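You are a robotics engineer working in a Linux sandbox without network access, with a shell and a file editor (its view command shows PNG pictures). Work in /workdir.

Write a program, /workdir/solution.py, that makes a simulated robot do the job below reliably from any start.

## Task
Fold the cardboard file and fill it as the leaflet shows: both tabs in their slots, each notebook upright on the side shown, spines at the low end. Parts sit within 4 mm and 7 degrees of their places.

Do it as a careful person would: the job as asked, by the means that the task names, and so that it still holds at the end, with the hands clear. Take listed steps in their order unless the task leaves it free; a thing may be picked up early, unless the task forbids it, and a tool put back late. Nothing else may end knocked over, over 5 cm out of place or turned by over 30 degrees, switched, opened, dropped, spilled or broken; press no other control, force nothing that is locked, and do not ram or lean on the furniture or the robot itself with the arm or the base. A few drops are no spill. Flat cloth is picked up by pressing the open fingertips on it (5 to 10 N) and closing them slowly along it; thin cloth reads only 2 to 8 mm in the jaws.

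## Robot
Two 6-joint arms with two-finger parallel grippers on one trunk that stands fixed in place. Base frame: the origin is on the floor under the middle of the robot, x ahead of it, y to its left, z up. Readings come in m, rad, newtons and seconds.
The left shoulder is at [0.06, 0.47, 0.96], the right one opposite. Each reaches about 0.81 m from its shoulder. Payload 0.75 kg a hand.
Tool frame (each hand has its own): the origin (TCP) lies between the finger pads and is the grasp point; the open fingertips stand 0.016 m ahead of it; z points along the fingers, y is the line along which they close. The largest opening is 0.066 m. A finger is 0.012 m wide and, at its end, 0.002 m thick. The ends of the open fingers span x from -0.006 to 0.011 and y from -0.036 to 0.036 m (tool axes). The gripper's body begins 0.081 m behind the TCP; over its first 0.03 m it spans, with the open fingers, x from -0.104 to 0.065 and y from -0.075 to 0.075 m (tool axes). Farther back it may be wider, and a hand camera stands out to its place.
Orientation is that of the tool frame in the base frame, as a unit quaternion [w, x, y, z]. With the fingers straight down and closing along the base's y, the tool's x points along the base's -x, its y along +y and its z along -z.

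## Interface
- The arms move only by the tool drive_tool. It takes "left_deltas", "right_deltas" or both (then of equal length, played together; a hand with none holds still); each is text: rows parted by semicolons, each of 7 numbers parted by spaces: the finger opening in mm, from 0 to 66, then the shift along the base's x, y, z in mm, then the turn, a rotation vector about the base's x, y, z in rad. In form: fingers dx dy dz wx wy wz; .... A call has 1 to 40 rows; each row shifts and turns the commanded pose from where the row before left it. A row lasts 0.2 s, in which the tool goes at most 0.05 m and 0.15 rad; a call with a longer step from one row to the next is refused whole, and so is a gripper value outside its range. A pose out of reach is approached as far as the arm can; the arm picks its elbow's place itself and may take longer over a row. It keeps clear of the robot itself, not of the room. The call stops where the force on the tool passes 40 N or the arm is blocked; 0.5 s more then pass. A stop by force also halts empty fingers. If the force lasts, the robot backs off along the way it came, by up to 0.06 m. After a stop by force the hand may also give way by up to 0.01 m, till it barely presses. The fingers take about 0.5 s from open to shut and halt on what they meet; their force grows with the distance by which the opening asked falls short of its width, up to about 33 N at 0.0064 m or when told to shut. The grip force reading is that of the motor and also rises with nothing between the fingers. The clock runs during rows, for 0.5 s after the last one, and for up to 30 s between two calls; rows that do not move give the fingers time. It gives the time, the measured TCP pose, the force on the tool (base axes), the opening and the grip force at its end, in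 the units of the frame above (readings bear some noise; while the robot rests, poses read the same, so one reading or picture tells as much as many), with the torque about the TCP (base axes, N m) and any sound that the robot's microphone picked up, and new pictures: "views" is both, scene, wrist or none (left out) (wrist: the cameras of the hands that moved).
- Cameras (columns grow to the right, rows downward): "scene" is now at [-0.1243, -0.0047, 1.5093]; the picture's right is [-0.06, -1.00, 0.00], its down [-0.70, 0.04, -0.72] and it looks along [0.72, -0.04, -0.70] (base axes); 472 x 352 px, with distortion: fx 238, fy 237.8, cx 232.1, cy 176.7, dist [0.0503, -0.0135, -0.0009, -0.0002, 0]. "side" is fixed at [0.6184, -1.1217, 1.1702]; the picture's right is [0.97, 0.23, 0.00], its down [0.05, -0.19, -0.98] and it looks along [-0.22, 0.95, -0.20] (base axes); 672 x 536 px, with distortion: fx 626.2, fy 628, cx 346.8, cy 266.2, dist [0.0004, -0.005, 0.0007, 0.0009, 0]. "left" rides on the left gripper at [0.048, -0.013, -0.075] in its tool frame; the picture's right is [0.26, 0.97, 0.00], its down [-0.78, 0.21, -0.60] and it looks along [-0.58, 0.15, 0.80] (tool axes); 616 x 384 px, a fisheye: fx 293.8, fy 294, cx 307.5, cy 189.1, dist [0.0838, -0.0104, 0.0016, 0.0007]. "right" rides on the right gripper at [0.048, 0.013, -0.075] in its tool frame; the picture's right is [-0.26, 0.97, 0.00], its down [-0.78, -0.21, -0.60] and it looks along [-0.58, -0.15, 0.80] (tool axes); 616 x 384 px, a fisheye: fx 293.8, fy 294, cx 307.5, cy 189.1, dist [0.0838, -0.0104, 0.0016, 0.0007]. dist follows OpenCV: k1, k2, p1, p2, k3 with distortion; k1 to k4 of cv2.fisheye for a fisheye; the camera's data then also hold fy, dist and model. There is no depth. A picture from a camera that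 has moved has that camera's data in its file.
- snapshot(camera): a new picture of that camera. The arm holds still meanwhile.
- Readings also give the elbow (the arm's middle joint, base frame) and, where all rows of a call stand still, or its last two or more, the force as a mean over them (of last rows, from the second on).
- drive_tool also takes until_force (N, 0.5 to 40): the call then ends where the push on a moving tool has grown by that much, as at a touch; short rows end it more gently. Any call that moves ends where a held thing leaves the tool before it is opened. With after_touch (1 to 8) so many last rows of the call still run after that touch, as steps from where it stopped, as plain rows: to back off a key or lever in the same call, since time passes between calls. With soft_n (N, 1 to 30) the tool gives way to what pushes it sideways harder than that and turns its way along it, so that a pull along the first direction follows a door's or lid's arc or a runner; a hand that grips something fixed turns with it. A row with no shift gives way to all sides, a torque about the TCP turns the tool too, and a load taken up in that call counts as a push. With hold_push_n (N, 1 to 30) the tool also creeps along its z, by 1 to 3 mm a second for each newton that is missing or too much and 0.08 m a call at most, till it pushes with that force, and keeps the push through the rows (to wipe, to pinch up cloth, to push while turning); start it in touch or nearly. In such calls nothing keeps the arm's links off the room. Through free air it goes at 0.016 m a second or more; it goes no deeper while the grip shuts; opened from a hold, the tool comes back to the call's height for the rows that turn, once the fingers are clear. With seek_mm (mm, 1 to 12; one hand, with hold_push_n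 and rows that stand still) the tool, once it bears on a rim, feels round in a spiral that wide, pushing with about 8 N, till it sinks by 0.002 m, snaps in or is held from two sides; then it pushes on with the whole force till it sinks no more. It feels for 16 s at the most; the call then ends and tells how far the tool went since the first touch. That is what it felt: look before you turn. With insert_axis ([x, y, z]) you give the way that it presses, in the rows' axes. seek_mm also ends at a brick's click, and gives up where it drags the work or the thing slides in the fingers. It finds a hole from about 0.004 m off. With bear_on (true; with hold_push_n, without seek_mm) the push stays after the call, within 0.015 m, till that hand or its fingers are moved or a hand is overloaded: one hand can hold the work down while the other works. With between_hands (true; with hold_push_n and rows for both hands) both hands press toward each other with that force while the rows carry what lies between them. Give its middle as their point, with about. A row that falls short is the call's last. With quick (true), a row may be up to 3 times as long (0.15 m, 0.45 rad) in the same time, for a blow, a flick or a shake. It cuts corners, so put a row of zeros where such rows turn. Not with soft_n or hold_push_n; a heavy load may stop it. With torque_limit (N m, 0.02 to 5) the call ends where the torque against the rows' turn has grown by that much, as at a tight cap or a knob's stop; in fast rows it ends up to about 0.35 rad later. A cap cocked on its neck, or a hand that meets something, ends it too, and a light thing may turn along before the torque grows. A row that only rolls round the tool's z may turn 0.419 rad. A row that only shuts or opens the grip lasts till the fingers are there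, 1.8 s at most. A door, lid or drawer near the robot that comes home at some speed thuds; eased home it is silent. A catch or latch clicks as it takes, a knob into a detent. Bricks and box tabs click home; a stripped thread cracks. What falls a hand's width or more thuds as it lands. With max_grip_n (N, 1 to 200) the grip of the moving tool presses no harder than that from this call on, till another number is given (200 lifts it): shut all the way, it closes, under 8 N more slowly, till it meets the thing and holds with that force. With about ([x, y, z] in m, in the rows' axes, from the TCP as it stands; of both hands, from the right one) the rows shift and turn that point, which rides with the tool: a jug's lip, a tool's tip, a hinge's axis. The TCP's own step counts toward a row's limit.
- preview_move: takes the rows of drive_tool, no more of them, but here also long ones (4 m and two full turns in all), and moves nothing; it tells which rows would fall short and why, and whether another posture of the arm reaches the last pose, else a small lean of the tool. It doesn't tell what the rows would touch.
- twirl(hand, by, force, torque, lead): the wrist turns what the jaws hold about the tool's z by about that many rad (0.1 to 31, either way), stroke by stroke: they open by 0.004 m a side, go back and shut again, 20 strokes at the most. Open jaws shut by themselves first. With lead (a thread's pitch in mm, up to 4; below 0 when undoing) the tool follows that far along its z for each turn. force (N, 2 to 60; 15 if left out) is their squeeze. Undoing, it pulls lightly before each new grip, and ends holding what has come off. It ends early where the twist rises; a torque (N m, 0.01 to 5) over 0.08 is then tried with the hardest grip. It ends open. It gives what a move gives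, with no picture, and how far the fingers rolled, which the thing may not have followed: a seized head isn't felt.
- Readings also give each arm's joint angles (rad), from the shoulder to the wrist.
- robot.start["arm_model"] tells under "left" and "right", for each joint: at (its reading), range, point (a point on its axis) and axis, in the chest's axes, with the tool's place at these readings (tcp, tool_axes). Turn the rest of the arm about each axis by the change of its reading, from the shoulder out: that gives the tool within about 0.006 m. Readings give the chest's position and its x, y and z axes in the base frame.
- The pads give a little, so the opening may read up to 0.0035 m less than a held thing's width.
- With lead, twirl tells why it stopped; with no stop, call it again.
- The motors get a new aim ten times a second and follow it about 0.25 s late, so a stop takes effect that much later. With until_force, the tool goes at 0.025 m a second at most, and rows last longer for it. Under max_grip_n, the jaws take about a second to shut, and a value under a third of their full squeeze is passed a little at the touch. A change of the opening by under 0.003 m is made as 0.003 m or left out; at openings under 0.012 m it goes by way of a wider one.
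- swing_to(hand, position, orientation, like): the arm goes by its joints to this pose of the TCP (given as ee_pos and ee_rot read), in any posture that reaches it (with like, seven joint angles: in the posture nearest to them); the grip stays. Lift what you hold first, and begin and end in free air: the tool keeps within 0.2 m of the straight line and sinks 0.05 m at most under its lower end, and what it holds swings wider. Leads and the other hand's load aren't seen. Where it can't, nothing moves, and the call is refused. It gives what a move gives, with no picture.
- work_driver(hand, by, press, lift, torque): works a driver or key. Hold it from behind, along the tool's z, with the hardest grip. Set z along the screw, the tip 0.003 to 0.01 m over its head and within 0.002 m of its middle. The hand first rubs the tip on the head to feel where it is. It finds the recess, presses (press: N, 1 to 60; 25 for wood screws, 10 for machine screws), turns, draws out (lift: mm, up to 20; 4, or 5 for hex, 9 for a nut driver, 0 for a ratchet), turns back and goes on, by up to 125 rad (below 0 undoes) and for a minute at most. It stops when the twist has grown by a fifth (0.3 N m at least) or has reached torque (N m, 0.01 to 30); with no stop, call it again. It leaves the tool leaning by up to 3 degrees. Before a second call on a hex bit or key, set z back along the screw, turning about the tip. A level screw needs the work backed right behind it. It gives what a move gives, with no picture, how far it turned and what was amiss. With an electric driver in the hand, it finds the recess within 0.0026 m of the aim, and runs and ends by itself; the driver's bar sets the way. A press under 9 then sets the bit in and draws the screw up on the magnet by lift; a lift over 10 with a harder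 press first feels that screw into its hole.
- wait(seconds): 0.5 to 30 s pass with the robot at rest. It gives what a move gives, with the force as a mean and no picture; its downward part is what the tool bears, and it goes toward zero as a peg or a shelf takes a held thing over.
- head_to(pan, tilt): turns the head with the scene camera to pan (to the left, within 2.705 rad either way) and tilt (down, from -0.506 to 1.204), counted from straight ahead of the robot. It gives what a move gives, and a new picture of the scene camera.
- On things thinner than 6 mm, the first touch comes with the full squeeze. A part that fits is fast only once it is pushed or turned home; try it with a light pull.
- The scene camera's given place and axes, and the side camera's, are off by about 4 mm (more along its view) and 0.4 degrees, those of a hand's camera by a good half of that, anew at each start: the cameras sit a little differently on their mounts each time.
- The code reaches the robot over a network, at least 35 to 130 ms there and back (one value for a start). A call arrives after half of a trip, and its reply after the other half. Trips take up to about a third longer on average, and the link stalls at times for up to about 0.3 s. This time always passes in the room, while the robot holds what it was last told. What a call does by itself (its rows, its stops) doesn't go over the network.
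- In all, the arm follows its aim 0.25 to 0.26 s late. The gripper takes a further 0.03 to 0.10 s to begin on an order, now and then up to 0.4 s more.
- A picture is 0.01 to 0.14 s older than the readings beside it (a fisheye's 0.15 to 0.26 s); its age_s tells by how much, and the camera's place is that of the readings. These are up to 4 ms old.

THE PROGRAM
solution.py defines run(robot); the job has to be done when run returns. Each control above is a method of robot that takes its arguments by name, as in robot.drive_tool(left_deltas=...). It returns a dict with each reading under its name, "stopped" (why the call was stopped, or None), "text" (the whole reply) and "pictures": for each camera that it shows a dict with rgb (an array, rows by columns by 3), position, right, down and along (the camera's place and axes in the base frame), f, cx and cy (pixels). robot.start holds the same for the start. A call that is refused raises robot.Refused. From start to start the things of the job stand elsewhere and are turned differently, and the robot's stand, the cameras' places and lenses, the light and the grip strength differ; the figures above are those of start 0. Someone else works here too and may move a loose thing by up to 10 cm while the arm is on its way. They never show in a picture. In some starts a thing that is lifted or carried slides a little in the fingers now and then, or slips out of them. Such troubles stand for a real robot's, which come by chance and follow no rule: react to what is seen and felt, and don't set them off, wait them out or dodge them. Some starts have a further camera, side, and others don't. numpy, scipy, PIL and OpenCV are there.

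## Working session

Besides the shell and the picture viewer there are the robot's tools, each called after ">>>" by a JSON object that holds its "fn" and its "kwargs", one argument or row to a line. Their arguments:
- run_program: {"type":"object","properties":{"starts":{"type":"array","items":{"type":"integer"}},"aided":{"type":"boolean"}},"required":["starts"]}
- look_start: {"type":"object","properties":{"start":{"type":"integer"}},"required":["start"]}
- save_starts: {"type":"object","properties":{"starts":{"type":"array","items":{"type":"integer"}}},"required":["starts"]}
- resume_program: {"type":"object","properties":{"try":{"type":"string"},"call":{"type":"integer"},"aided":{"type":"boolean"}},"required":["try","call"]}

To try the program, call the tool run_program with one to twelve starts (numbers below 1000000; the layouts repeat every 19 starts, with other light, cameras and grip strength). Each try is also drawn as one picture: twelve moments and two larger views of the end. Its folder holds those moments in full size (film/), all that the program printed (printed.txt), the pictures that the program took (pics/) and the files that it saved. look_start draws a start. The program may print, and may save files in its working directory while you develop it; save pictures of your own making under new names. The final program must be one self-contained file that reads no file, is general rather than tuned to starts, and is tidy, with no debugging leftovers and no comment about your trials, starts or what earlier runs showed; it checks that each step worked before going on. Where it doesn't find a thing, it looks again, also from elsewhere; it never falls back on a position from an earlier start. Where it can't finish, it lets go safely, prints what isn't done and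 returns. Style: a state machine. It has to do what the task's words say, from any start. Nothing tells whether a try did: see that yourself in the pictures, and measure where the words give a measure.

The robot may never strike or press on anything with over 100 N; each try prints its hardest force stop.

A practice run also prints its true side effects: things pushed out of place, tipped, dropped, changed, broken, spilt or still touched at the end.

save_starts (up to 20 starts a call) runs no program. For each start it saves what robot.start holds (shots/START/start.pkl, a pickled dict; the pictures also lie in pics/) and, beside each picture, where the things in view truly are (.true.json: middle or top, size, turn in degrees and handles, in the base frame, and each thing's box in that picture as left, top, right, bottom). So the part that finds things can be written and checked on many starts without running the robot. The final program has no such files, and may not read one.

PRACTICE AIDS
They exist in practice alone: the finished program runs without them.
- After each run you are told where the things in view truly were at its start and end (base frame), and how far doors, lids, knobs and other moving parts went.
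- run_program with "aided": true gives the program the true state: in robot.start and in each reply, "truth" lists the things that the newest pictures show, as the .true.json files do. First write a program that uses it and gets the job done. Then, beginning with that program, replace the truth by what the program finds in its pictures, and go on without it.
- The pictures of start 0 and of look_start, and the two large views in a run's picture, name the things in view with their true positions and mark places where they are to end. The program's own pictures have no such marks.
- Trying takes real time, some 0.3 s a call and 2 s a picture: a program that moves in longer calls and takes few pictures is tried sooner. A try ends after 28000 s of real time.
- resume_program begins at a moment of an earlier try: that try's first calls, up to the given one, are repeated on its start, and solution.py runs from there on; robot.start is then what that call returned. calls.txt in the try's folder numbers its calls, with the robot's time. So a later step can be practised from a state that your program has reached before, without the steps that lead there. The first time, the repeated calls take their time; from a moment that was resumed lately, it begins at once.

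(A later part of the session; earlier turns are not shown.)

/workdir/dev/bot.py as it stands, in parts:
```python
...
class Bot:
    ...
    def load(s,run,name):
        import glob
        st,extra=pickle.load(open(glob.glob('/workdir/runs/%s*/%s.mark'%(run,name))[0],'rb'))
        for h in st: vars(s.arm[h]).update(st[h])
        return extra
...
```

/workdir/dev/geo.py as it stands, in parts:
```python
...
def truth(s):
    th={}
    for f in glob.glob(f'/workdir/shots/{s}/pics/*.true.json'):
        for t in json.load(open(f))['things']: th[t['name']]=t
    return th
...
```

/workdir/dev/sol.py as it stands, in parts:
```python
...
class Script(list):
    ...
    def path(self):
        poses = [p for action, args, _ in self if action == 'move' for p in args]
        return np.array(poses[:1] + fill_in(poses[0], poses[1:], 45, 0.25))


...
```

```bash
cd /workdir; cat dev/cal1.py dev/cal2.py dev/cal5.py dev/pl1.py; cat solution.py; cat dev/geo.py
```

```text
import sys,pickle,time; sys.path.insert(0,'/workdir/dev')
from sol import *
from fit0 import file_true
np.set_printoptions(precision=2,suppress=True,linewidth=200)
def reading(r,h):
    q=r[h+'_ee_rot']; return pose(Rotation.from_quat([*q[1:],q[0]]).as_matrix(),1000*np.array(r[h+'_ee_pos']))
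def true_state(th):
    F=file_true(th); F[:3,3]*=1000; return np.r_[spot_of(F),np.zeros(12)]
def strength(v,edge,offs,d=1.0):
    a,b=v.profiles(edge,offs-d),v.profiles(edge,offs+d); F=v.light+1.5*v.warmth
    return v.read(F,a)-v.read(F,b),v.shows(a).all(1)&v.shows(b).all(1)
def measure(v,edge,R):
    offs=np.arange(-R,R+.01,.25); g,ok=strength(v,edge,offs); k=g.argmax(1); ok&=(g.max(1)>0.06)&(k>0)&(k<len(offs)-1)
    return offs[k],ok
def cam_slopes(v,e): return -np.hstack([e.across@v.place[:3,:3],turning(e,v.place[:3,:3].T,v.eye)])
def robust(J,r,prior,x0,c):
    x=np.zeros(J.shape[1])
    for i in range(6):
        w=1/(1+((r-J@x)/c)**2); x=np.linalg.solve(J.T@(J*w[:,None])+np.diag(prior**-2.),J.T@(w*r)-x0/prior**2)
    return x
def align(v,state):
    e=contour(state,v.eye); P,N=e.points[::3],e.across[::3]; F=gaussian_filter(v.light+1.5*v.warmth,1.3); c=np.r_[state[:2],0]
    g=grid(np.arange(-45,46,5),np.arange(-45,46,5),np.arange(-7.5,8,1.5)); M=shift(*c)@pose(rotation(np.radians(g[:,2:])*Z),g*[1,1,0])@shift(*-c)
    a,b=v.project(carry(M,P-5*N)),v.project(carry(M,P+5*N)); s=(np.clip(v.read(F,a)-v.read(F,b),-.3,.3)*v.shows(a)*v.shows(b)).sum(1)
    v.place=inverse(M[s.argmax()])@v.place
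    for R in (10,6,4,3,3):
        e=contour(state,v.eye); r,ok=measure(v,e,R); px=v.pixel_size(e.points)[:,None]
        v.place=v.place@twist(robust((cam_slopes(v,e)/px)[ok],r[ok],np.array([10]*3+[.03]*3),0,max(.5,R/6)))
    e=contour(state,v.eye); r,ok=measure(v,e,3); return e,r,ok
def draw(v,state,sc=2):
    im=cv2.resize(v.rgb[...,::-1],None,fx=sc,fy=sc,interpolation=cv2.INTER_CUBIC); e=contour(state,v.eye)
    for p,o in zip(v.project(e.points),e.outer): cv2.circle(im,tuple(np.round(np.clip((p+.5)*sc-.5,-9,9999)).astype(int)),1,(0,0,255) if o else (255,0,0),-1)
    return im
if __name__=='__main__':
    import glob; out={}
    for f in sorted(glob.glob('runs/*/survey.pkl')):
        D=pickle.load(open(f,'rb'))
        if len(D['views'])<10: continue
        st=true_state(D['truth']); L=[]; t=time.time()
        for tag,h,q,d,p,op in D['views']:
            if tag!='cal': continue
            mount=inverse(reading(D['start'],h))@camera_place(D['start']['pictures'][h])
            v=View(p,camera_place(p),free_of_fingers(h)); e,r,ok=align(v,st); L.append((h,q,d,mount,v.place,e,r,ok,v.pixel_size(e.points)))
        print(f,time.time()-t,[(int(x[7].sum()),round(float(np.median(abs(x[6][x[7]]))),2)) for x in L]); out[f]=(st,L)
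        if 'start0' in f: tag,h,q,d,p,op=D['views'][7]; v=View(p,L[7][4]); cv2.imwrite('dev/a.png',draw(v,st,3)[:,300:1500])
    pickle.dump(out,open('dev/cal1.pkl','wb'))
from cal1 import *
from scipy.optimize import least_squares
out=pickle.load(open('dev/cal1.pkl','rb'))
class V: pass
def info(C,e,ok,px):
    v=V(); v.place=C; v.eye=C[:3,3]; J=(cam_slopes(v,e)/px[:,None])[ok]; H=J.T@J/0.5**2/12
    return np.linalg.cholesky(np.linalg.inv(np.linalg.inv(H)+np.diag([.3]*3+[.001]*3)**2)).T
def log6(M): return np.r_[M[:3,3],Rotation.from_matrix(M[:3,:3]).as_rotvec()]
def fit(L,h,G=np.zeros(6),B=np.zeros(6),free=(),verbose=False):
    L=[x for x in L if x[0]==h]; W=[info(x[4],x[5],x[7],x[8]) for x in L]; tq=[weight_torque(h,x[1]) for x in L]
    sig=np.r_[[.04]*6,[2.]*3,[.004]*3,[.3,.3,.001],[.01 if 'g' in free else 1e-7]*6,[.01 if 'b' in free else 1e-7]*6,[3 if 'p' in free else 1e-5]*3,[.01 if 'p' in free else 1e-7]*3]
    def model(x,i): return twist(np.r_[x[12:14],0,0,0,x[14]])@shift(*SHOULDER[h])@twist(x[27:33])@shift(*-SHOULDER[h])@forward(h,L[i][1]+x[:6]+(G+x[15:21])*tq[i]+(B+x[21:27])*L[i][2])@L[i][3]@twist(x[6:12])
    def res(u):
        x=u*sig; return np.r_[np.concatenate([W[i]@log6(inverse(L[i][4])@model(x,i)) for i in range(len(L))]),u]
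    s=least_squares(res,np.zeros(len(sig)),method='lm'); x=s.x*sig
    tip=[carry(model(x,i)@inverse(L[i][3]),(0,0,16))-carry(L[i][4]@inverse(L[i][3]),(0,0,16)) for i in range(len(L))]
    return s.cost*2,x,np.array(tip)
if __name__=='__main__':
  for f,(st,L) in out.items():
    for h in SHOULDER:
        for free in ('','g','b','p','gb','gbp'):
            c,x,tip=fit(L,h,free=free); print(f[5:16],h[0],'%-3s'%free,'%.0f'%c,'tip',np.sqrt((tip**2).mean(0)).round(1),*((np.degrees(x[:6]).round(1),x[6:9].round(1),'g',(x[15:21]*1e3).round(1),'b',(x[21:27]*1e3).round(1)) if free in('gb',) else ()))
from cal2 import *
# polyline: outer far point, corner A, corner B, inner far point (y>0 finger)
poly=np.array([(8.,41,-4),(8,33,16),(-2,33,16),(-6.5,33.5,-8)])
def fingers(poly,eye):
    P=[];N=[];K=[]
    for s in (1,-1):
        p=poly*[1,s,1]; c=p.mean(0)
        for i in range(3):
            for t in np.linspace(.15,.85,8):
                x=p[i]+t*(p[i+1]-p[i]); n=unit(np.cross(p[i+1]-p[i],x-eye)); n*=np.sign(n@(x-c)); P.append(x); N.append(n); k=np.zeros((4,3)); k[i]=(1-t)*n*[1,s,1]; k[i+1]=t*n*[1,s,1]; K.append(k.ravel())
    return Contour(np.array(P),np.array(N),None,None),np.array(K)
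V=[]
for s in range(19):
    d=pickle.load(open(f'shots/{s}/start.pkl','rb'))
    for h in SHOULDER: p=d['pictures'][h]; m=inverse(reading(d,h))@camera_place(p); V.append((View(p,m),m,np.diag([2.6]*3+[.0026]*3)**2))
for f,(st,L) in out.items():
    D=pickle.load(open(f,'rb'))
    for h in SHOULDER:
        c,x,tip=fit(L,h,free='p'); m=[l for l in L if l[0]==h][0][3]@twist(x[6:12]); P=[v[4] for v in D['views'] if v[1]==h]
        v=View(P[0],m); v.light=np.mean([View(p,m).light for p in P],0); V.append((v,m,np.diag([.8,.8,1.5]+[.002]*3)**2))
for v,m,C in V:
    e,K=fingers(poly,v.eye); g=grid(*[np.arange(-8,8.1,1)]*3); a=v.project(e.points+e.across-g[:,None]); b=v.project(e.points-e.across-g[:,None])
    v.place=shift(*g[np.clip(v.read(v.light,a)-v.read(v.light,b),0,.6).sum(1).argmax()])@m
p0=poly.copy()
for R in (8,6,4,3,3,3):
    n=12+6*len(V); H=np.zeros((n,n)); b=np.zeros(n); res=[]
    for i,(v,m,C) in enumerate(V):
        e,K=fingers(poly,v.eye); offs=np.arange(-R,R+.01,.25); g=v.read(v.light,v.profiles(e,offs+1))-v.read(v.light,v.profiles(e,offs-1)); r=offs[g.argmax(1)]; w=(g.max(1)>.15)/(1+(r/(R/3))**2)
        J=np.hstack([K,cam_slopes(v,e)])/v.pixel_size(e.points)[:,None]; ix=np.r_[0:12,12+6*i:18+6*i]; H[np.ix_(ix,ix)]+=J.T@(J*w[:,None]); b[ix]+=J.T@(w*r)
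        H[np.ix_(ix[12:],ix[12:])]+=np.linalg.inv(C); b[ix[12:]]-=np.linalg.inv(C)@log6(inverse(m)@v.place); res.append(np.median(abs(r)))
    H[:12,:12]+=np.diag([.01,.01,1e4]+[.01,.01,1e4]*2+[.01,.01,1e4]); x=np.linalg.solve(H,b); poly=poly+x[:12].reshape(4,3)
    for i,(v,m,C) in enumerate(V): v.place=v.place@twist(x[12+6*i:18+6*i])
print(poly,np.round(res,2)); print(np.sqrt(np.diag(np.linalg.inv(H))[:12]))
d=np.array([v.eye-m[:3,3] for v,m,C in V]); print(d[:38].mean(0),d[:38].std(0)); print(d[38:])
from cal1 import *
from geo import truth
LEAF={2:(.68,.27,-91),4:(.66,.2,-89),5:(.715,.017,-100),6:(.7,.26,-88),10:(.79,.25,-97),12:(.72,.22,-88),13:(.68,.38,-50),17:(.74,.26,-89)}
def layout(s):
    th=truth(s); room=Room(); t=th.get('file leaflet'); x,y,a=(*t['centre'][:2],t['yaw']) if t else LEAF[s]
    room.things['leaflet']=(on_table((1000*x,1000*y,a))@shift(0,-26,133)@hinge((0,0,0),X,-28),np.array([210,8,150]))
    o,g=th['orange notebook'],th['green notebook']; c=500*(np.array(o['centre'])+g['centre'])
    room.things['rack']=(on_table((*c[:2],o['yaw']))@shift(z=110),np.array([82,62,110]))
    P=grid(np.arange(90)*10+100,np.arange(140)*10-600).reshape(90,140,2)
    room.bare=((P-(170,0))@unit([400,430])>0)&((P-(420,620))@unit([400,-300])>-150) if s in (0,1,8,9,13,14,16) else (P[...,0]>(270 if s in (10,17) else 215))&(P[...,1]<640)
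    return true_state(th),room
SPOTS=grid(np.arange(260,580,20),np.arange(0,450,20),np.arange(-180,180,10))
if __name__=='__main__':
  R={h:Reach(h) for h in SHOULDER}
  for s in map(int,sys.argv[1:]):
    st,room=layout(s); print('START',s,st[:3].round()); t=time.time()
    for f in FOLDS:
        spots=np.vstack([st[:3],SPOTS[room.holds(st,SPOTS)]]); W=on_table(spots)[:,None]; paths=[m.path() for m in f.moves(st)]; txt=''
        for h in R:
            m=np.max([R[h].margins(W@p,room).max((0,1)) for p in paths],0); good=m>0.25; d=np.linalg.norm((spots-st[:3])*[1,1,2],axis=1); k=np.where(good,d,1e9-m).argmin()
            txt+=' | %s here %5.2f n %4d %s'%(h[0],m[0],good.sum(),spots[k].round().astype(int) if good.any() else 'best %.2f'%m.max())
        print('%-26s %4d'%(f.name,len(spots)),txt); st=altered(st,f.result)
    print(time.time()-t)
import sys; sys.path.insert(0,'/workdir/dev')
from views import *
def run(robot):
    b=Bot(robot); D=dict(start=robot.start,views=[]); rng=np.random.default_rng(0); th={t['name']:t for t in robot.start['truth']}
    try:
        for A in (b.L,b.R): A.move(up(A.aim(),max(10,1100-1000*A.aim()[2,3]))); park(A)
        r=robot.head_to(pan=0.15,tilt=0.95); D['scene']=r; th.update({t['name']:t for t in r['truth']}); D['truth']=th
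        F=file_true(th); obs=obstacles(th); P=samples(HALF,12)[0]@F[:3,:3].T+F[:3,3]
        for A,n,x,dist in ((b.L,10,0,(.28,.38)),(b.R,6,100,(.3,.5))):
            h=A.h; pic=robot.start['pictures'][h]; mount=inv(pose(robot.start,h))@camT(pic)
            Ms,qs=candidates(h,pic,mount,pt(F,(x,0,0))/1000,obs,rng,dist=dist); b.pr(h,len(Ms))
            todo=[('cal',qs[k]) for k in choose(h,pic,mount,P,Ms[:300],qs[:300],n)]
            if h=='right':
                c=(np.array(th['orange notebook']['centre'])+th['green notebook']['centre'])/2+[0,0,.06]
                Ms,qs=candidates(h,pic,mount,c,obs,rng,dist=(.25,.32),zmin=1.02); b.pr('books',len(Ms))
                todo+=[('books',q) for q in qs[:2]]
            for tag,q in todo:
                try: transit(A,q)
                except robot.Refused as e: b.pr('refused',e); continue
                b.wait(0.5); r=robot.snapshot(camera=h); D['views'].append((tag,h,A.q(),A.dir.copy(),r['pictures'][h],b.last[h+'_opening']))
            park(A)
    finally:
        D['start']={k:v for k,v in D['start'].items()}; pickle.dump(D,open('survey.pkl','wb'))
import pickle,json,glob
import numpy as np, cv2
from collections import defaultdict
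from PIL import Image
def truth(s):
    th={}
    for f in glob.glob(f'/workdir/shots/{s}/pics/*.true.json'):
        for t in json.load(open(f))['things']: th[t['name']]=t
    return th
def project(pic,P):
    P=np.asarray(P,float); sh=P.shape[:-1]; P=P.reshape(-1,3)
    R=np.array([pic['right'],pic['down'],pic['along']]); Q=(P-np.array(pic['position']))@R.T
    d=pic['dist']
    if pic['model']=='fisheye':
        r=np.hypot(Q[:,0],Q[:,1]); th=np.arctan2(r,Q[:,2]); t2=th*th
        td=th*(1+t2*(d[0]+t2*(d[1]+t2*(d[2]+t2*d[3])))); s=td/np.maximum(r,1e-9)
        x,y=Q[:,0]*s,Q[:,1]*s
    else:
        a,b=Q[:,0]/Q[:,2],Q[:,1]/Q[:,2]; r2=a*a+b*b; k=1+r2*(d[0]+r2*(d[1]+r2*d[4]))
        x=a*k+2*d[2]*a*b+d[3]*(r2+2*a*a); y=b*k+d[2]*(r2+2*b*b)+2*d[3]*a*b
    return np.stack([pic['f']*x+pic['cx'],pic['fy']*y+pic['cy']],-1).reshape(*sh,2)
if __name__=='__main__':
    acc=defaultdict(list)
    for s in range(19):
        th=truth(s); f=th['cardboard file']
        y=np.radians(f['yaw']); 
        if 'cardboard file tall inner wall' in th and 'cardboard file low inner wall' in th:
            a=np.array(th['cardboard file tall inner wall']['handles'][0])-np.array(th['cardboard file low inner wall']['handles'][0]); y=np.arctan2(a[1],a[0])
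        R=np.array([[np.cos(y),np.sin(y),0],[-np.sin(y),np.cos(y),0],[0,0,1]])
        for n,t in th.items():
            if n.startswith('cardboard file '):
                for k in ['centre','pivot']: acc[n,k].append(R@(np.array(t[k])-f['centre']))
                acc[n,'axis'].append(R@np.array(t['axis'])/1000)
                if 'handles' in t: acc[n,'h'].append(R@(np.array(t['handles'][0])-f['centre']))
    for k in sorted(acc): print(k,np.round(np.mean(acc[k],0)*1000,1),np.round(np.std(acc[k],0)*1000,1))
```

```bash
cd /workdir; cat dev/lib.py dev/fit0.py | head -130; sed -n 1,60p dev/plan.py
```

```text
import numpy as np, pickle, time
from scipy.spatial.transform import Rotation as Ro
def q2R(q): return Ro.from_quat([q[1],q[2],q[3],q[0]]).as_matrix()
def R2q(R):
    q=Ro.from_matrix(R).as_quat(); return [float(q[3]),float(q[0]),float(q[1]),float(q[2])]
def rv(v): return Ro.from_rotvec(v).as_matrix()
def logR(R): return Ro.from_matrix(R).as_rotvec()
def Rx(a): return rv([a,0,0])
def Ry(a): return rv([0,a,0])
def Rz(a): return rv([0,0,a])
def T(R=np.eye(3),p=(0,0,0)):
    M=np.eye(4); M[:3,:3]=R; M[:3,3]=p; return M
def inv(M): return T(M[:3,:3].T,-M[:3,:3].T@M[:3,3])
DOWN=np.diag([-1.,1,-1])
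def unit(v): v=np.asarray(v,float); return v/np.linalg.norm(v)
def frame_zy(z,y):
    z=unit(z); y=unit(np.asarray(y,float)-z*np.dot(y,z)); return np.array([np.cross(y,z),y,z]).T
SH={'left':np.array([0.06,0.47,0.96]),'right':np.array([0.06,-0.47,0.96])}
SG={'left':np.array([-1,1,1,-1,1,-1.]),'right':np.ones(6)}
LO=np.array([-3.05,-1.815,0.035,-3.05,-1.83,-3.05]); HI=np.array([3.05,1.22,3.106,3.05,2.199,3.05])
L2=np.hypot(0.3,0.06); A2=np.arctan2(0.06,0.3); L3=0.3; L6=0.1997
def q6(q7): return np.array([q7[i] for i in (0,1,3,4,5,6)])
def q7(q): return [float(q[0]),float(q[1]),0.0]+[float(x) for x in q[2:]]
def chain(h,q):
    q=q*SG[h]; R1=Rz(q[0]); R2=R1@Ry(q[1]); e=SH[h]+R2@[0.06,0,0.3]; R3=R2@Ry(q[2]); w=e+R3@[0,0,L3]
    R4=R3@Rz(q[3]); R5=R4@Ry(q[4]); R6=R5@Rz(q[5]); p=w+R6@[0,0,L6]
    ax=np.array([[0,0,1.],R1[:,1],R1[:,1],R3[:,2],R4[:,1],R5[:,2]])*SG[h][:,None]
    pts=np.array([SH[h],SH[h],e,w,w,w])
    return T(R6,p),ax,pts
def fk(h,q): return chain(h,q)[0]
def jac(h,q):
    M,ax,pts=chain(h,q); return np.vstack([np.cross(ax,M[:3,3]-pts).T,ax.T])
def ik(h,M):
    w=M[:3,3]-L6*M[:3,2]-SH[h]; d=np.linalg.norm(w)
    c=(d*d-L2*L2-L3*L3)/(2*L2*L3)
    if abs(c)>1: return []
    b=np.arccos(c); a1=np.arctan2(w[1],w[0]); el=np.arctan2(np.hypot(w[0],w[1]),w[2])
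    a2=el-np.arctan2(L3*np.sin(b),L2+L3*np.cos(b))-A2; a3=b+A2
    Rw=(Rz(a1)@Ry(a2+a3)).T@M[:3,:3]; out=[]
    for s in (1,-1):
        a5=s*np.arccos(np.clip(Rw[2,2],-1,1)); a4=np.arctan2(s*Rw[1,2],s*Rw[0,2]); a6=np.arctan2(s*Rw[2,1],-s*Rw[2,0])
        q=np.array([a1,a2,a3,a4,a5,a6])*SG[h]
        if np.all(q>LO) and np.all(q<HI): out.append(q)
    return out
def pose(r,h): return T(q2R(r[h+'_ee_rot']),r[h+'_ee_pos'])
def diff(A,B):
    return np.r_[(A[:3,3]-B[:3,3])*1000,np.degrees(logR(A[:3,:3]@B[:3,:3].T))]
np.set_printoptions(precision=2,suppress=True,linewidth=200)
if __name__=='__main__':
    for s in range(4):
        d=pickle.load(open(f'/workdir/shots/{s}/start.pkl','rb'))
        for h in SH:
            m=d['arm_model'][h]; q=q6(m['at']); M=fk(h,q)
            print(h,diff(M,pose(d,h)),diff(M,T(np.array(m['tool_axes']).T,np.array(m['tcp'])+[0,0,.96])),[x-q for x in ik(h,M)][0])
            p=d['pictures'][h]; C=T(np.array([p['right'],p['down'],p['along']]).T,p['position'])
            print(np.round(inv(pose(d,h))@C,4)[:3].tolist(),p['f'],p['fy'],p['cx'],p['cy'],p['dist'].tolist())
def torque(h,q,com=(-0.015,0,-0.13),mh=0.9):
    M,ax,pts=chain(h,q); g=np.array([0,0,-9.81]); t=np.zeros(6)
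    for k,p,m in [(2,.6*pts[2]+.4*pts[1],0.8),(3,.5*pts[3]+.5*pts[2],0.75),(6,M[:3,3]+M[:3,:3]@com,mh)]:
        t[:k]+=(ax[:k]*np.cross(p-pts[:k],g*m)).sum(1)
    return t
def near(h,M,q):
    s=ik(h,M)
    return min(s,key=lambda x:abs(x-q).sum()) if s else None
import sys; sys.path.insert(0,'/workdir/dev')
from bot import *
from geo import project
import cv2
from scipy.ndimage import map_coordinates, gaussian_filter
from scipy.optimize import least_squares
HALF=np.array([(-218.8,13),(-218.8,26),(-162,26),(-155.4,28.5),(-155.4,33),(-121,33),(-120.5,72),(-94,85),(60,151),(94,151),(120.5,138),(121,33),(218.1,33),(218.1,28.5),(225,26),(343.6,26),(343.6,13)])
def samples(half,step=4):
    P=[];N=[];I=[]
    for s in (1,-1):
        for i,(a,b) in enumerate(zip(half[:-1],half[1:])):
            L=np.linalg.norm(b-a)
            if L<9: continue
            n=np.array([-(b-a)[1],(b-a)[0]])/L
            for t in np.arange(3,L-2.9,step): P.append((a+(b-a)*t/L)*[1,s]); N.append(n*[1,s]); I.append(i)
    P=np.array(P)/1000; N=np.array(N)
    return np.c_[P,np.full(len(P),0.0015)],np.c_[N,np.zeros(len(N))],np.array(I)
def camT(p): return T(np.array([p['right'],p['down'],p['along']]).T,p['position'])
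def proj(p,C,P):
    q=dict(p); q['position']=C[:3,3]; q['right'],q['down'],q['along']=C[:3,:3].T; return project(q,P)
def se(x): return T(rv(x[3:]),x[:3])
def feat(rgb):
    L=np.log(rgb.astype(np.float32)+8); return L.mean(2)+1.5*(L[...,0]-L[...,2]), rgb.max(2).astype(np.float32)
def fit(p,C,half=HALF):
    F,V=feat(p['rgb']); F=gaussian_filter(F,0.7); P,N,I=samples(half)
    dark=cv2.dilate((gaussian_filter(V,1)<85).astype(np.uint8),np.ones((7,7)))
    F2=gaussian_filter(F,1.5)
    def get(A,uv,o=1): return map_coordinates(A,[uv[...,1],uv[...,0]],order=o,cval=np.nan if o else 1)
    best=[]
    for a in np.radians(np.arange(-6,7,1.5)):
      for dx in np.arange(-.04,.041,.005):
        dy=np.arange(-.04,.041,.005); sh=np.c_[dy*0+dx,dy,dy*0][:,None]
        Pa=P[::3]@Rz(a).T+sh; Na=N[::3]@Rz(a).T
        ui,uo=proj(p,C,Pa-.005*Na),proj(p,C,Pa+.005*Na)
        d=np.clip(np.nan_to_num(get(F2,ui)-get(F2,uo)),-.3,.3)*(get(dark,ui,0)==0)*(get(dark,uo,0)==0)
        k=d.sum(1).argmax(); best.append((d.sum(1)[k],a,dx,dy[k]))
    _,a,dx,dy=max(best); C=inv(T(Rz(a),[dx,dy,0]))@C
    for rng in (12,8,5,3,3):
        uv=proj(p,C,P); n=proj(p,C,P+N*1e-4)-uv; t=proj(p,C,P+np.cross([0,0,1],N)*1e-4)-uv
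        nn=np.c_[-t[:,1],t[:,0]]; nn*=np.sign((nn*n).sum(1))[:,None]/np.linalg.norm(nn,axis=1)[:,None]
        s=np.arange(-rng,rng+.01,.25); U=uv[:,None]+s[None,:,None]*nn[:,None]
        g=get(F,U-nn[:,None]*.75)-get(F,U+nn[:,None]*.75); g[get(dark,U,0)>0]=np.nan
        ok=~np.isnan(g).any(1); g=np.nan_to_num(g); k=g.argmax(1); ok&=(g.max(1)>0.06)&(k>0)&(k<len(s)-1)
        m=U[np.arange(len(P)),k]
        r=least_squares(lambda x:((proj(p,C@se(x),P[ok])-m[ok])*nn[ok]).sum(1),np.zeros(6),loss='cauchy',f_scale=max(.5,rng/6),x_scale=[.001]*3+[.003]*3)
        C=C@se(r.x)
    return C,ok,r.fun,m,nn
def file_true(th):
    loc={'':(0,0),' first side':(11.5,-81.6),' second side':(11.5,81.6),' tall inner wall':(284.3,0),' low inner wall':(-190.5,0),' tall outer wall':(157.8,0),' low outer wall':(-126.6,0),' tall wall top':(221.8,0),' low wall top':(-159,0),
     ' first side tall ear':(107.3,-89.9),' second side tall ear':(107.3,89.9),' first side low ear':(-107.3,-58.5),' second side low ear':(-107.3,58.5)}
    A=np.array([complex(*v)/1000 for k,v in loc.items() if 'cardboard file'+k in th]); B=np.array([complex(*th['cardboard file'+k]['centre'][:2]) for k in loc if 'cardboard file'+k in th])
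    r=np.sum((B-B.mean())*np.conj(A-A.mean())); r/=abs(r); t=B.mean()-r*A.mean()
    return T(Rz(np.angle(r)),[t.real,t.imag,0.7413])
if __name__=='__main__':
    log,shots,st=pickle.load(open(sys.argv[1]+'/log.pkl','rb'))
    F=file_true({t['name']:t for t in st['truth']}); out=[]; res=[]; print(shots[1][1].keys(), shots[1][1]['text'])
    for cam,r in shots:
        if cam not in SH: continue
        p=r['pictures'][cam]; M=camT(p)@inv(camT(st['pictures'][cam]))@pose(st,cam); r[cam+'_ee_pos']=M[:3,3]; r[cam+'_ee_rot']=R2q(M[:3,:3]); r[cam+'_joint angles']=q7([q for q in ik(cam,M) if q[4]>0][0]); C0=inv(F)@camT(p); C,ok,e,m,nn=fit(p,C0)
        Mt=F@C@inv(camT(p))@pose(r,cam); D=diff(Mt,pose(r,cam)); R=pose(r,cam)[:3,:3]
        print(cam,ok.sum(),np.median(abs(e)).round(2),D,R.T@D[:3],R.T@D[3:],q6(r[cam+'_joint angles']))
        out.append((cam,r,C,ok,m,nn))
    pickle.dump((F,out),open(sys.argv[1]+'/fits.pkl','wb'))
from blank import *
def vik(h,M):
    """joints (2 branches, ..., 6), elbow, wrist, reach margin"""
    R=M[...,:3,:3]; wr=M[...,:3,3]-L6*R[...,2]; w=wr-SH[h]; d2=(w*w).sum(-1)
    b=np.arccos(np.clip((d2-L2*L2-L3*L3)/(2*L2*L3),-1,1)); a1=np.arctan2(w[...,1],w[...,0]); el=np.arctan2(np.hypot(w[...,0],w[...,1]),w[...,2])
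    e=el-np.arctan2(L3*np.sin(b),L2+L3*np.cos(b)); a2=e-A2; a3=b+A2; c1,s1,c,s=np.cos(a1),np.sin(a1),np.cos(a2+a3),np.sin(a2+a3)
    B=np.stack([np.stack([c1*c,s1*c,-s],-1),np.stack([-s1,c1,0*s],-1),np.stack([c1*s,s1*s,c],-1)],-2); W=B@R
    q=np.stack([np.stack([a1,a2,a3,np.arctan2(k*W[...,1,2],k*W[...,0,2]),k*np.arccos(np.clip(W[...,2,2],-1,1)),np.arctan2(k*W[...,2,1],-k*W[...,2,0])],-1) for k in (1,-1)])*SG[h]
    return q,SH[h]+L2*np.stack([c1*np.sin(e),s1*np.sin(e),np.cos(e)],-1),wr,b
BALL=np.array([(0,-.055,-.095,.026),(0,.055,-.095,.026),(0,0,-.095,.026),(-.08,0,-.1,.03),(.048,0,-.078,.022),(0,0,-.14,.04),(0,0,-.2,.045),(0,0,-.045,.028)])
def boxd(P,B,half):
    Q=abs((P-B[:3,3])@B[:3,:3])-half
    return np.linalg.norm(np.maximum(Q,0),axis=-1)+np.minimum(Q.max(-1),0)
PLAT=(T(p=(-0.1,0,0.7)),np.array([.275,.62,.13]))
def score(h,M,obs):
    """M (...,n,4,4) -> margin (2,...) in rad; 20 mm of room counts 0.3"""
    q,el,wr,b=vik(h,M)
    m=np.minimum(0.1+np.minimum(q-LO,HI-q).min(-1),np.minimum(abs(q[...,4]),b-0.25)).min(-1)
    m=np.where(abs(np.diff(q,axis=-2)).max((-1,-2),initial=0)>1.0,-1,m)
    P=np.einsum('...ij,kj->...ki',M[...,:3,:3],BALL[:,:3])+M[...,None,:3,3]
    P=np.concatenate([P,np.stack([wr+(el-wr)*t for t in (.25,.5)],-2)],-2); r=np.r_[BALL[:,3],.04,.04]
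    d=np.min([boxd(P,*o) for o in obs+[PLAT]]+[np.hypot(*(P[...,:2]-SH[h][:2]).T).T-0.09+np.maximum(P[...,2]-1.0,0)],0)-r
    return np.minimum(m,15*d.min((-1,-2))),(P[...,2]-0.74-r)[...,:7].min((-1,-2)),q
def outline(a): return np.array([pt(frame(k,a),(*p,1.5)) for k,v in PAN.items() for p in v[3]])/1000
def room(W,a,obs):
    P=np.einsum('...ij,kj->...ki',W[...,:3,:3],outline(a))+W[...,None,:3,3]
    return np.min([boxd(P,*o) for o in obs+[PLAT]],0).min(-1)
OBS5=[(T(Rz(np.radians(-100))@Rx(np.radians(-28)),(0.715,0.017,0.873)),np.array([.21,.01,.15])),(T(Rz(np.radians(-5)),(0.374,-0.331,0.85)),np.array([.085,.085,.11])),(T(p=(0.8,0.4,0.76)),np.array([.1,.12,.02]))]
GRID=np.array([place(x,y,t) for x in np.arange(.26,.56,.025) for y in np.arange(0.1,.43,.025) for t in range(-140,-19,10)])
def best_place(goals,a,obs=OBS5,h='left',F=None):
    path=np.array(dense(goals,0.04,0.2)); Ws=GRID[room(GRID,a,obs)>0.025]
    s=np.array([score(h,Ws[:,None]@(path@X),obs)[0] for X in (np.eye(4),FLIP)]).max((0,1)); c=np.minimum(s,0.45)
    if F is not None: c=c-0.5*np.linalg.norm(Ws[:,:3,3]-F[:3,3],axis=1)-0.1*np.linalg.norm(Ws[:,:3,0]-F[:3,0],axis=1)
    k=c.argmax(); return Ws[k],s[k],(s>0.25).sum()
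def begin(b,A,goals,obs=OBS5):
    path=np.array(dense(goals,0.04,0.2)); r=[score(A.h,path@X,obs) for X in (np.eye(4),FLIP)]; s=np.array([x[0] for x in r])
    f,k=np.unravel_index(s.argmax(),s.shape); b.pr('margin %.2f table %.0f'%(s.max(),r[f][1]*1000),f,k); X=FLIP if f else np.eye(4)
    A.swing(goals[0]@X,r[f][2][k,0]); return X
def xyt(W): return np.round([W[0,3],W[1,3],np.degrees(np.arctan2(W[1,0],W[0,0]))],2)
def grasp_path(name,a,q,gam,t0,t1,edge=None):
    """face grip: q flat tip point, gam flat azimuth of the tool"""
    g=G((*q,1.5),(np.cos(np.radians(gam)),np.sin(np.radians(gam)),0)); P=lambda t:frame(name,{**a,name:t})@g
    return [up(back(P(t0),40),60),back(P(t0),40)]+[P(t) for t in np.linspace(t0,t1,5)]
if __name__=='__main__':
    a=dict(fs=17,ss=17)
    for n,q,gs,t1 in (('ssle',(-101,60),(-35,-20,0),130),('fsle',(-101,-60),(35,20,0),130),('sste',(101,110),(-145,-160,180),130),('fste',(101,-110),(145,160,180),130),('ss',(20,90),(-90,-70),100),('fs',(20,-90),(90,70),100)):
        for g in gs:
            t=time.time(); W,s,k=best_place(grasp_path(n,a,q,g,42,t1),a,F=place(.38,.24,-90)); print(n,g,xyt(W),round(s,2),k,round(time.time()-t,1))
def marg(h,goals,obs=OBS5):
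    path=np.array(dense(goals,0.04,0.2)); return max(score(h,path@X,obs)[0].max() for X in (np.eye(4),FLIP))
def foldop(b,name,F,a,q,gam,t0,t1,W=None,W2=None,rel=None,op=26,lift=True,hold=2):
    """q: flat tip point, gam: flat azimuth of the tool"""
    L=b.L; W=F if W is None else W; W2=W if W2 is None else W2; rel=0.62*t1 if rel is None else rel
    d=np.array([np.cos(np.radians(gam)),np.sin(np.radians(gam)),0]); g=G((*q,1.5),d)
    P=lambda F,t:F@frame(name,{**a,name:t})@g
    if lift:
        c=pt(F@frame(name,a),(*(np.array(q)-4*d[:2]),0))/1000; U=under(P(F,t0),c,op,max(4,c[2]*1000-750)); U0=T(p=-0.03*unit(U[:3,2]*[1,1,0]))@U; pre=[up(U0,70),U0,U]
    else: U=P(F,t0); pre=[back(U,60),back(U,30),U]
    X=begin(b,L,pre+[P(F,t0)]+[P(W,t) for t in np.linspace(t0,t1,5)]+[P(W,rel),P(W2,rel),back(P(W2,rel),60)]); g=g@X; U=U@X
    L.move(pre[1]@X,op=op); L.move(U,v=0.008)
```

View /workdir/start0/pics/000_scene.png

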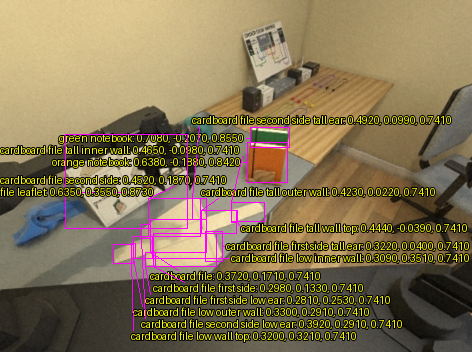

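```bash
cd /workdir; grep -v "tip\|TEXT" runs/065_start5/out.txt | tail -14 | cut -c1-230; echo; grep -v "tip\|TEXT" runs/066_start5/out.txt | tail -18 | cut -c1-230; python3 - <<'E'
import json,glob
for f in sorted(glob.glob('/workdir/shots/5/pics/*scene.true.json')):
    d=json.load(open(f)); print(d.keys())
    for t in d['things']: print({k:v for k,v in t.items() if k!='box'})
E
```

```text
MARK curled 34 500.9
variant 0
margin 0.59 0 0
  down fs 48 fste 76 fsle 85 ss 49 sste 79 ssle 85 tow 46 twt 52 tiw 102 low 85 lwt 88 liw 91 [436. 314. 740.] [-105.   -0.   -0.] op 61.9 [ 2.1 -2.3  2.5]
  dragged fs 48 fste 76 fsle 85 ss 49 sste 79 ssle 85 tow 68 twt 50 tiw 97 low 85 lwt 88 liw 91 [455. 374. 740.] [-105.   -0.   -0.] op 61.9 [ 6.7 -4.1 -2.1]
  deep fs 48 fste 76 fsle 85 ss 49 sste 79 ssle 85 tow 67 twt 54 tiw 105 low 85 lwt 88 liw 91 [455. 374. 740.] [-105.   -0.   -0.] op 61.9 [ 2.2 -1.3  2.1]
  closed fs 48 fste 89 fsle 85 ss 48 sste 89 ssle 85 tow 90 twt 54 tiw 125 low 85 lwt 88 liw 91 [445. 327. 740.] [-105.    0.   -0.] op 9.2 [ 3.8 -1.3  0. ]
  z 42 fs 48 fste 89 fsle 85 ss 48 sste 89 ssle 85 tow 90 twt 56 tiw 124 low 85 lwt 88 liw 91 [444. 327. 740.] [-105.    0.   -0.] op 9.5 [ 1.6 -0.7 12.1]
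  z 36 fs 48 fste 89 fsle 85 ss 48 sste 89 ssle 85 tow 90 twt 57 tiw 123 low 85 lwt 88 liw 91 [444. 327. 740.] [-105.    0.   -0.] op 9.9 [ 1.9 -0.4 11.4]
  z 30 fs 48 fste 88 fsle 85 ss 48 sste 88 ssle 85 tow 89 twt 76 tiw 105 low 85 lwt 88 liw 91 [445. 327. 740.] [-105.    0.    0.] op 9.9 [-1.2  1.4 16.8]
  z 26 fs 48 fste 88 fsle 85 ss 48 sste 88 ssle 85 tow 89 twt 82 tiw 99 low 85 lwt 88 liw 91 [444. 327. 740.] [-105.    0.   -0.] op 10.2 [-3.   1.8 25.6]
  shut fs 48 fste 88 fsle 85 ss 48 sste 88 ssle 85 tow 88 twt 82 tiw 99 low 85 lwt 88 liw 91 [440. 330. 742.] [-105.   -1.   -1.] op 8.8 [ 2.5 -1.2  0.4]
done fs 48 fste 84 fsle 85 ss 48 sste 84 ssle 85 tow 84 twt 81 tiw 99 low 85 lwt 88 liw 91 [442. 332. 740.] [-104.    0.    0.] op 39.8 [-1.   0.1 -5. ]
MARK tall 65 530.5

  grip fs 48 fste 84 fsle 85 ss 48 sste 84 ssle 85 tow 84 twt 81 tiw 99 low 85 lwt 88 liw 91 [409. 328. 741.] [-80.  -0.  -2.] op 2.0 [ 6.1  0.2 -0.4]
  t 70 fs 48 fste 86 fsle 87 ss 55 sste 86 ssle 87 tow 86 twt 81 tiw 99 low 87 lwt 88 liw 91 [408. 328. 745.] [-80.  -0.  10.] op 2.7 [9.8 0.2 4.1]
  t 82 fs 48 fste 88 fsle 88 ss 75 sste 89 ssle 89 tow 89 twt 81 tiw 99 low 89 lwt 88 liw 91 [407. 329. 743.] [-79.  -0.   5.] op 2.0 [ 7.2 -0.7  1.1]
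  t 90 fs 48 fste 89 fsle 88 ss 84 sste 89 ssle 89 tow 90 twt 81 tiw 99 low 89 lwt 88 liw 91 [407. 329. 742.] [-79.  -0.   3.] op 2.0 [6.1 0.3 0.7]
  t 98 fs 48 fste 89 fsle 89 ss 91 sste 89 ssle 89 tow 90 twt 81 tiw 99 low 90 lwt 88 liw 91 [407. 329. 743.] [-79.  -0.   5.] op 2.0 [ 6.4 -1.2  4.4]
  open fs 48 fste 89 fsle 89 ss 90 sste 89 ssle 89 tow 90 twt 81 tiw 99 low 90 lwt 88 liw 91 [407. 331. 740.] [-80.  -0.  -0.] op 23.8 [-5.4  0.   1.8]
done fs 48 fste 89 fsle 89 ss 90 sste 89 ssle 89 tow 90 twt 81 tiw 99 low 90 lwt 88 liw 91 [407. 331. 740.] [-80.  -0.  -0.] op 23.8 [-0.3 -1.6 -3.7]
MARK side 34 579.2
variant 1
margin 0.35 0 0
  grip fs 48 fste 89 fsle 89 ss 90 sste 89 ssle 89 tow 90 twt 81 tiw 99 low 90 lwt 88 liw 91 [407. 331. 741.] [-80.  -0.   2.] op 2.0 [-1.  -2.8  5.7]
  t 70 fs 68 fste 89 fsle 89 ss 90 sste 89 ssle 89 tow 90 twt 81 tiw 99 low 90 lwt 88 liw 91 [408. 329. 740.] [-80.  -0.  -1.] op 2.0 [-3.2  3.5  0.6]
  t 82 fs 80 fste 89 fsle 89 ss 90 sste 89 ssle 89 tow 90 twt 81 tiw 99 low 90 lwt 88 liw 91 [409. 328. 740.] [-80.   0.  -1.] op 2.0 [-5.2  4.   4.2]
  t 90 fs 88 fste 89 fsle 89 ss 90 sste 89 ssle 89 tow 90 twt 81 tiw 99 low 90 lwt 88 liw 91 [410. 327. 740.] [-80.  -0.  -1.] op 2.0 [-6.1  4.9  4.5]
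  t 98 fs 91 fste 89 fsle 89 ss 78 sste 89 ssle 89 tow 90 twt 81 tiw 99 low 90 lwt 88 liw 91 [412. 327. 742.] [-80.   0.  -4.] op 2.0 [-8.9  3.2  9. ]
  open fs 90 fste 89 fsle 89 ss 78 sste 89 ssle 89 tow 90 twt 81 tiw 99 low 89 lwt 88 liw 91 [408. 328. 740.] [-80.  -0.  -0.] op 23.8 [ 4.4 -4.  -1.6]
done fs 90 fste 89 fsle 89 ss 78 sste 89 ssle 89 tow 90 twt 81 tiw 99 low 89 lwt 88 liw 91 [408. 328. 740.] [-80.  -0.  -0.] op 23.8 [-0.5  1.6 -4.5]
MARK side 56 601.0
dict_keys(['time_s', 'things'])
{'name': 'cardboard file', 'centre': [0.419, 0.108, 0.741], 'size': [0.194, 0.063, 0.003], 'yaw': -96.0, 'tilt': 0, 'foot_top_z': [0.74, 0.743]}
{'name': 'orange notebook', 'centre': [0.377, -0.295, 0.842], 'size': [0.15, 0.022, 0.185], 'yaw': -5.0, 'tilt': 0, 'foot_top_z': [0.75, 0.935]}
{'name': 'green notebook', 'centre': [0.371, -0.367, 0.855], 'size': [0.155, 0.024, 0.21], 'yaw': -5.0, 'tilt': 0, 'foot_top_z': [0.75, 0.96]}
{'name': 'cardboard file first side', 'centre': [0.337, 0.104, 0.741], 'moves': 'turns', 'axis': [0.1, 0.99, 0.0], 'pivot': [0.388, 0.111, 0.741], 'now': -0.0, 'shut_open': [90.0, 0.0]}
{'name': 'cardboard file first side tall ear', 'centre': [0.319, 0.01, 0.741], 'handles': [[0.319, 0.004, 0.741]], 'moves': 'turns', 'axis': [-0.99, 0.1, 0.0], 'pivot': [0.317, 0.024, 0.741], 'now': 0.0, 'shut_open': [90.0, 0.0]}
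{'name': 'cardboard file tall outer wall', 'centre': [0.403, -0.049, 0.741], 'moves': 'turns', 'axis': [-0.99, 0.1, 0.0], 'pivot': [0.409, 0.011, 0.741], 'now': 0.0, 'shut_open': [90.0, 0.0]}
{'name': 'notebook rack', 'centre': [0.374, -0.331, 0.775], 'size': [0.124, 0.164, 0.07], 'yaw': -95.0, 'tilt': 0, 'foot_top_z': [0.74, 0.81]}
{'name': 'cardboard file second side', 'centre': [0.499, 0.088, 0.741], 'moves': 'turns', 'axis': [-0.1, -0.99, 0.0], 'pivot': [0.451, 0.105, 0.741], 'now': -0.0, 'shut_open': [90.0, 0.0]}
{'name': 'cardboard file first side low ear', 'centre': [0.372, 0.22, 0.741], 'handles': [[0.374, 0.226, 0.741]], 'moves': 'turns', 'axis': [0.99, -0.1, 0.0], 'pivot': [0.368, 0.207, 0.741], 'now': 0.0, 'shut_open': [90.0, 0.0]}
{'name': 'cardboard file second side tall ear', 'centre': [0.498, -0.008, 0.741], 'handles': [[0.496, -0.014, 0.741]], 'moves': 'turns', 'axis': [-0.99, 0.1, 0.0], 'pivot': [0.502, 0.005, 0.741], 'now': 0.0, 'shut_open': [90.0, 0.0]}
{'name': 'cardboard file tall wall top', 'centre': [0.397, -0.113, 0.741], 'moves': 'turns', 'axis': [-0.99, 0.1, 0.0], 'pivot': [0.397, -0.109, 0.741], 'now': -0.0, 'shut_open': [90.0, 0.0]}
{'name': 'cardboard file low outer wall', 'centre': [0.432, 0.234, 0.741], 'moves': 'turns', 'axis': [0.99, -0.1, 0.0], 'pivot': [0.429, 0.205, 0.741], 'now': 0.0, 'shut_open': [90.0, 0.0]}
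{'name': 'cardboard file tall inner wall', 'centre': [0.391, -0.175, 0.741], 'handles': [[0.385, -0.228, 0.741]], 'moves': 'turns', 'axis': [-0.99, 0.1, 0.0], 'pivot': [0.397, -0.116, 0.741], 'now': -0.0, 'shut_open': [90.0, 0.0]}
{'name': 'cardboard file second side low ear', 'centre': [0.488, 0.209, 0.741], 'handles': [[0.487, 0.215, 0.741]], 'moves': 'turns', 'axis': [0.99, -0.1, 0.0], 'pivot': [0.49, 0.195, 0.741], 'now': 0.0, 'shut_open': [90.0, 0.0]}
{'name': 'cardboard file low wall top', 'centre': [0.435, 0.266, 0.741], 'moves': 'turns', 'axis': [0.99, -0.1, 0.0], 'pivot': [0.435, 0.262, 0.741], 'now': -0.0, 'shut_open': [90.0, 0.0]}
{'name': 'cardboard file low inner wall', 'centre': [0.438, 0.297, 0.741], 'handles': [[0.44, 0.318, 0.741]], 'moves': 'turns', 'axis': [0.99, -0.1, 0.0], 'pivot': [0.435, 0.269, 0.741], 'now': -0.0, 'shut_open': [90.0, 0.0]}
```

```bash
cd /workdir; python3 - <<'E'
import sys; sys.path.insert(0,'dev')
from geo import *
for s in range(19):
    th=truth(s); o,g=th['orange notebook'],th['green notebook']; a=np.radians(o['yaw']); d=np.array(g['centre'])-o['centre']; r=th.get('notebook rack',{})
    c=np.array(o['centre'][:2])-(.06,-.47)
    print(s,o['centre'][:2],o['yaw'],'green at',np.round([1000*(d[0]*np.cos(a)+d[1]*np.sin(a)),1000*(-d[0]*np.sin(a)+d[1]*np.cos(a))]),g['yaw'],'dist %.0f az %.0f'%(1000*np.hypot(*c),np.degrees(np.arctan2(c[1],c[0]))),r.get('yaw'),th['cardboard file']['centre'][:2],[ (k,v['centre'],v['yaw']) for k,v in th.items() if 'cardboard' not in k and 'notebook' not in k])
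E
python3 - <<'E'
import cv2,numpy as np,pickle
ims=[]
for s in (0,2):
    D=pickle.load(open(f'/workdir/runs/068_start{s}/survey.pkl','rb'))
    r=[v[4]['rgb'] for v in D['views'] if v[0]=='books']; ims.append(np.hstack(r))
cv2.imwrite('/workdir/dev/a.png',np.vstack(ims)[...,::-1])
E
```

```text
0 [0.638, -0.188] 75.0 green at [ -0. -73.] 75.0 dist 643 az 26 None [0.372, 0.171] [('file leaflet', [0.635, 0.355, 0.873], -46.0)]
1 [0.678, -0.124] 15.0 green at [ -1. -72.] 15.0 dist 708 az 29 None [0.35, 0.13] [('file leaflet', [0.626, 0.277, 0.873], -44.0)]
2 [0.467, -0.107] 20.0 green at [  1. -72.] 20.0 dist 545 az 42 None [0.435, 0.309] [('blue plug', [0.482, -0.579, 0.746], 0.0), ('green plug', [0.632, -0.585, 0.746], 0.0)]
3 [0.361, -0.11] 34.0 green at [  0. -71.] 34.0 dist 469 az 50 -56.0 [0.37, 0.34] [('file leaflet', [0.64, 0.282, 0.873], -72.0)]
4 [0.38, -0.111] -25.0 green at [ -1. -72.] -25.0 dist 481 az 48 -115.0 [0.415, 0.301] []
5 [0.377, -0.295] -5.0 green at [  0. -72.] -5.0 dist 362 az 29 -95.0 [0.419, 0.108] []
6 [0.391, -0.088] -34.0 green at [ -0. -73.] -34.0 dist 505 az 49 -124.0 [0.438, 0.364] []
7 [0.413, -0.097] -30.0 green at [ -0. -72.] -30.0 dist 514 az 47 -120.0 [0.38, 0.31] [('file leaflet', [0.647, 0.248, 0.873], -85.0)]
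8 [0.618, -0.105] 55.0 green at [ -1. -72.] 55.0 dist 667 az 33 None [0.306, 0.155] [('file leaflet', [0.599, 0.359, 0.873], -54.0)]
9 [0.61, -0.061] 23.0 green at [ -0. -73.] 23.0 dist 685 az 37 None [0.349, 0.27] [('file leaflet', [0.636, 0.4, 0.873], -46.0)]
10 [0.425, -0.144] 24.0 green at [  0. -71.] 24.0 dist 489 az 42 None [0.516, 0.28] [('blue plug', [0.582, -0.579, 0.746], 0.0), ('green plug', [0.68, -0.577, 0.746], 0.0)]
11 [0.428, -0.084] -30.0 green at [  1. -71.] -30.0 dist 533 az 46 None [0.373, 0.308] [('blue plug', [0.432, -0.529, 0.746], 0.0), ('green plug', [0.582, -0.535, 0.746], 0.0), ('file leaflet', [0.662, 0.267, 0.873], -81.0)]
12 [0.339, -0.138] 1.0 green at [ -0. -72.] 1.0 dist 434 az 50 -89.0 [0.368, 0.283] []
13 [0.687, -0.124] 24.0 green at [ -0. -72.] 24.0 dist 716 az 29 -66.0 [0.403, 0.194] []
14 [0.625, -0.119] 39.0 green at [ -0. -72.] 39.0 dist 665 az 32 None [0.361, 0.247] [('file leaflet', [0.645, 0.373, 0.873], -36.0)]
15 [0.398, -0.095] 6.0 green at [ -0. -71.] 6.0 dist 505 az 48 None [0.36, 0.37] [('blue plug', [0.432, -0.529, 0.746], 0.0), ('green plug', [0.582, -0.535, 0.746], 0.0), ('file leaflet', [0.653, 0.28, 0.873], -97.0)]
16 [0.581, -0.05] 62.0 green at [  0. -72.] 62.0 dist 669 az 39 None [0.359, 0.267] [('file leaflet', [0.601, 0.394, 0.873], -40.0)]
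17 [0.462, -0.075] -27.0 green at [ -0. -72.] -27.0 dist 564 az 44 None [0.476, 0.315] [('blue plug', [0.532, -0.529, 0.746], 0.0), ('green plug', [0.63, -0.527, 0.746], 0.0)]
18 [0.367, -0.151] 11.0 green at [  0. -71.] 11.0 dist 443 az 46 -79.0 [0.414, 0.311] [('file leaflet', [0.681, 0.222, 0.873], -83.0)]
```

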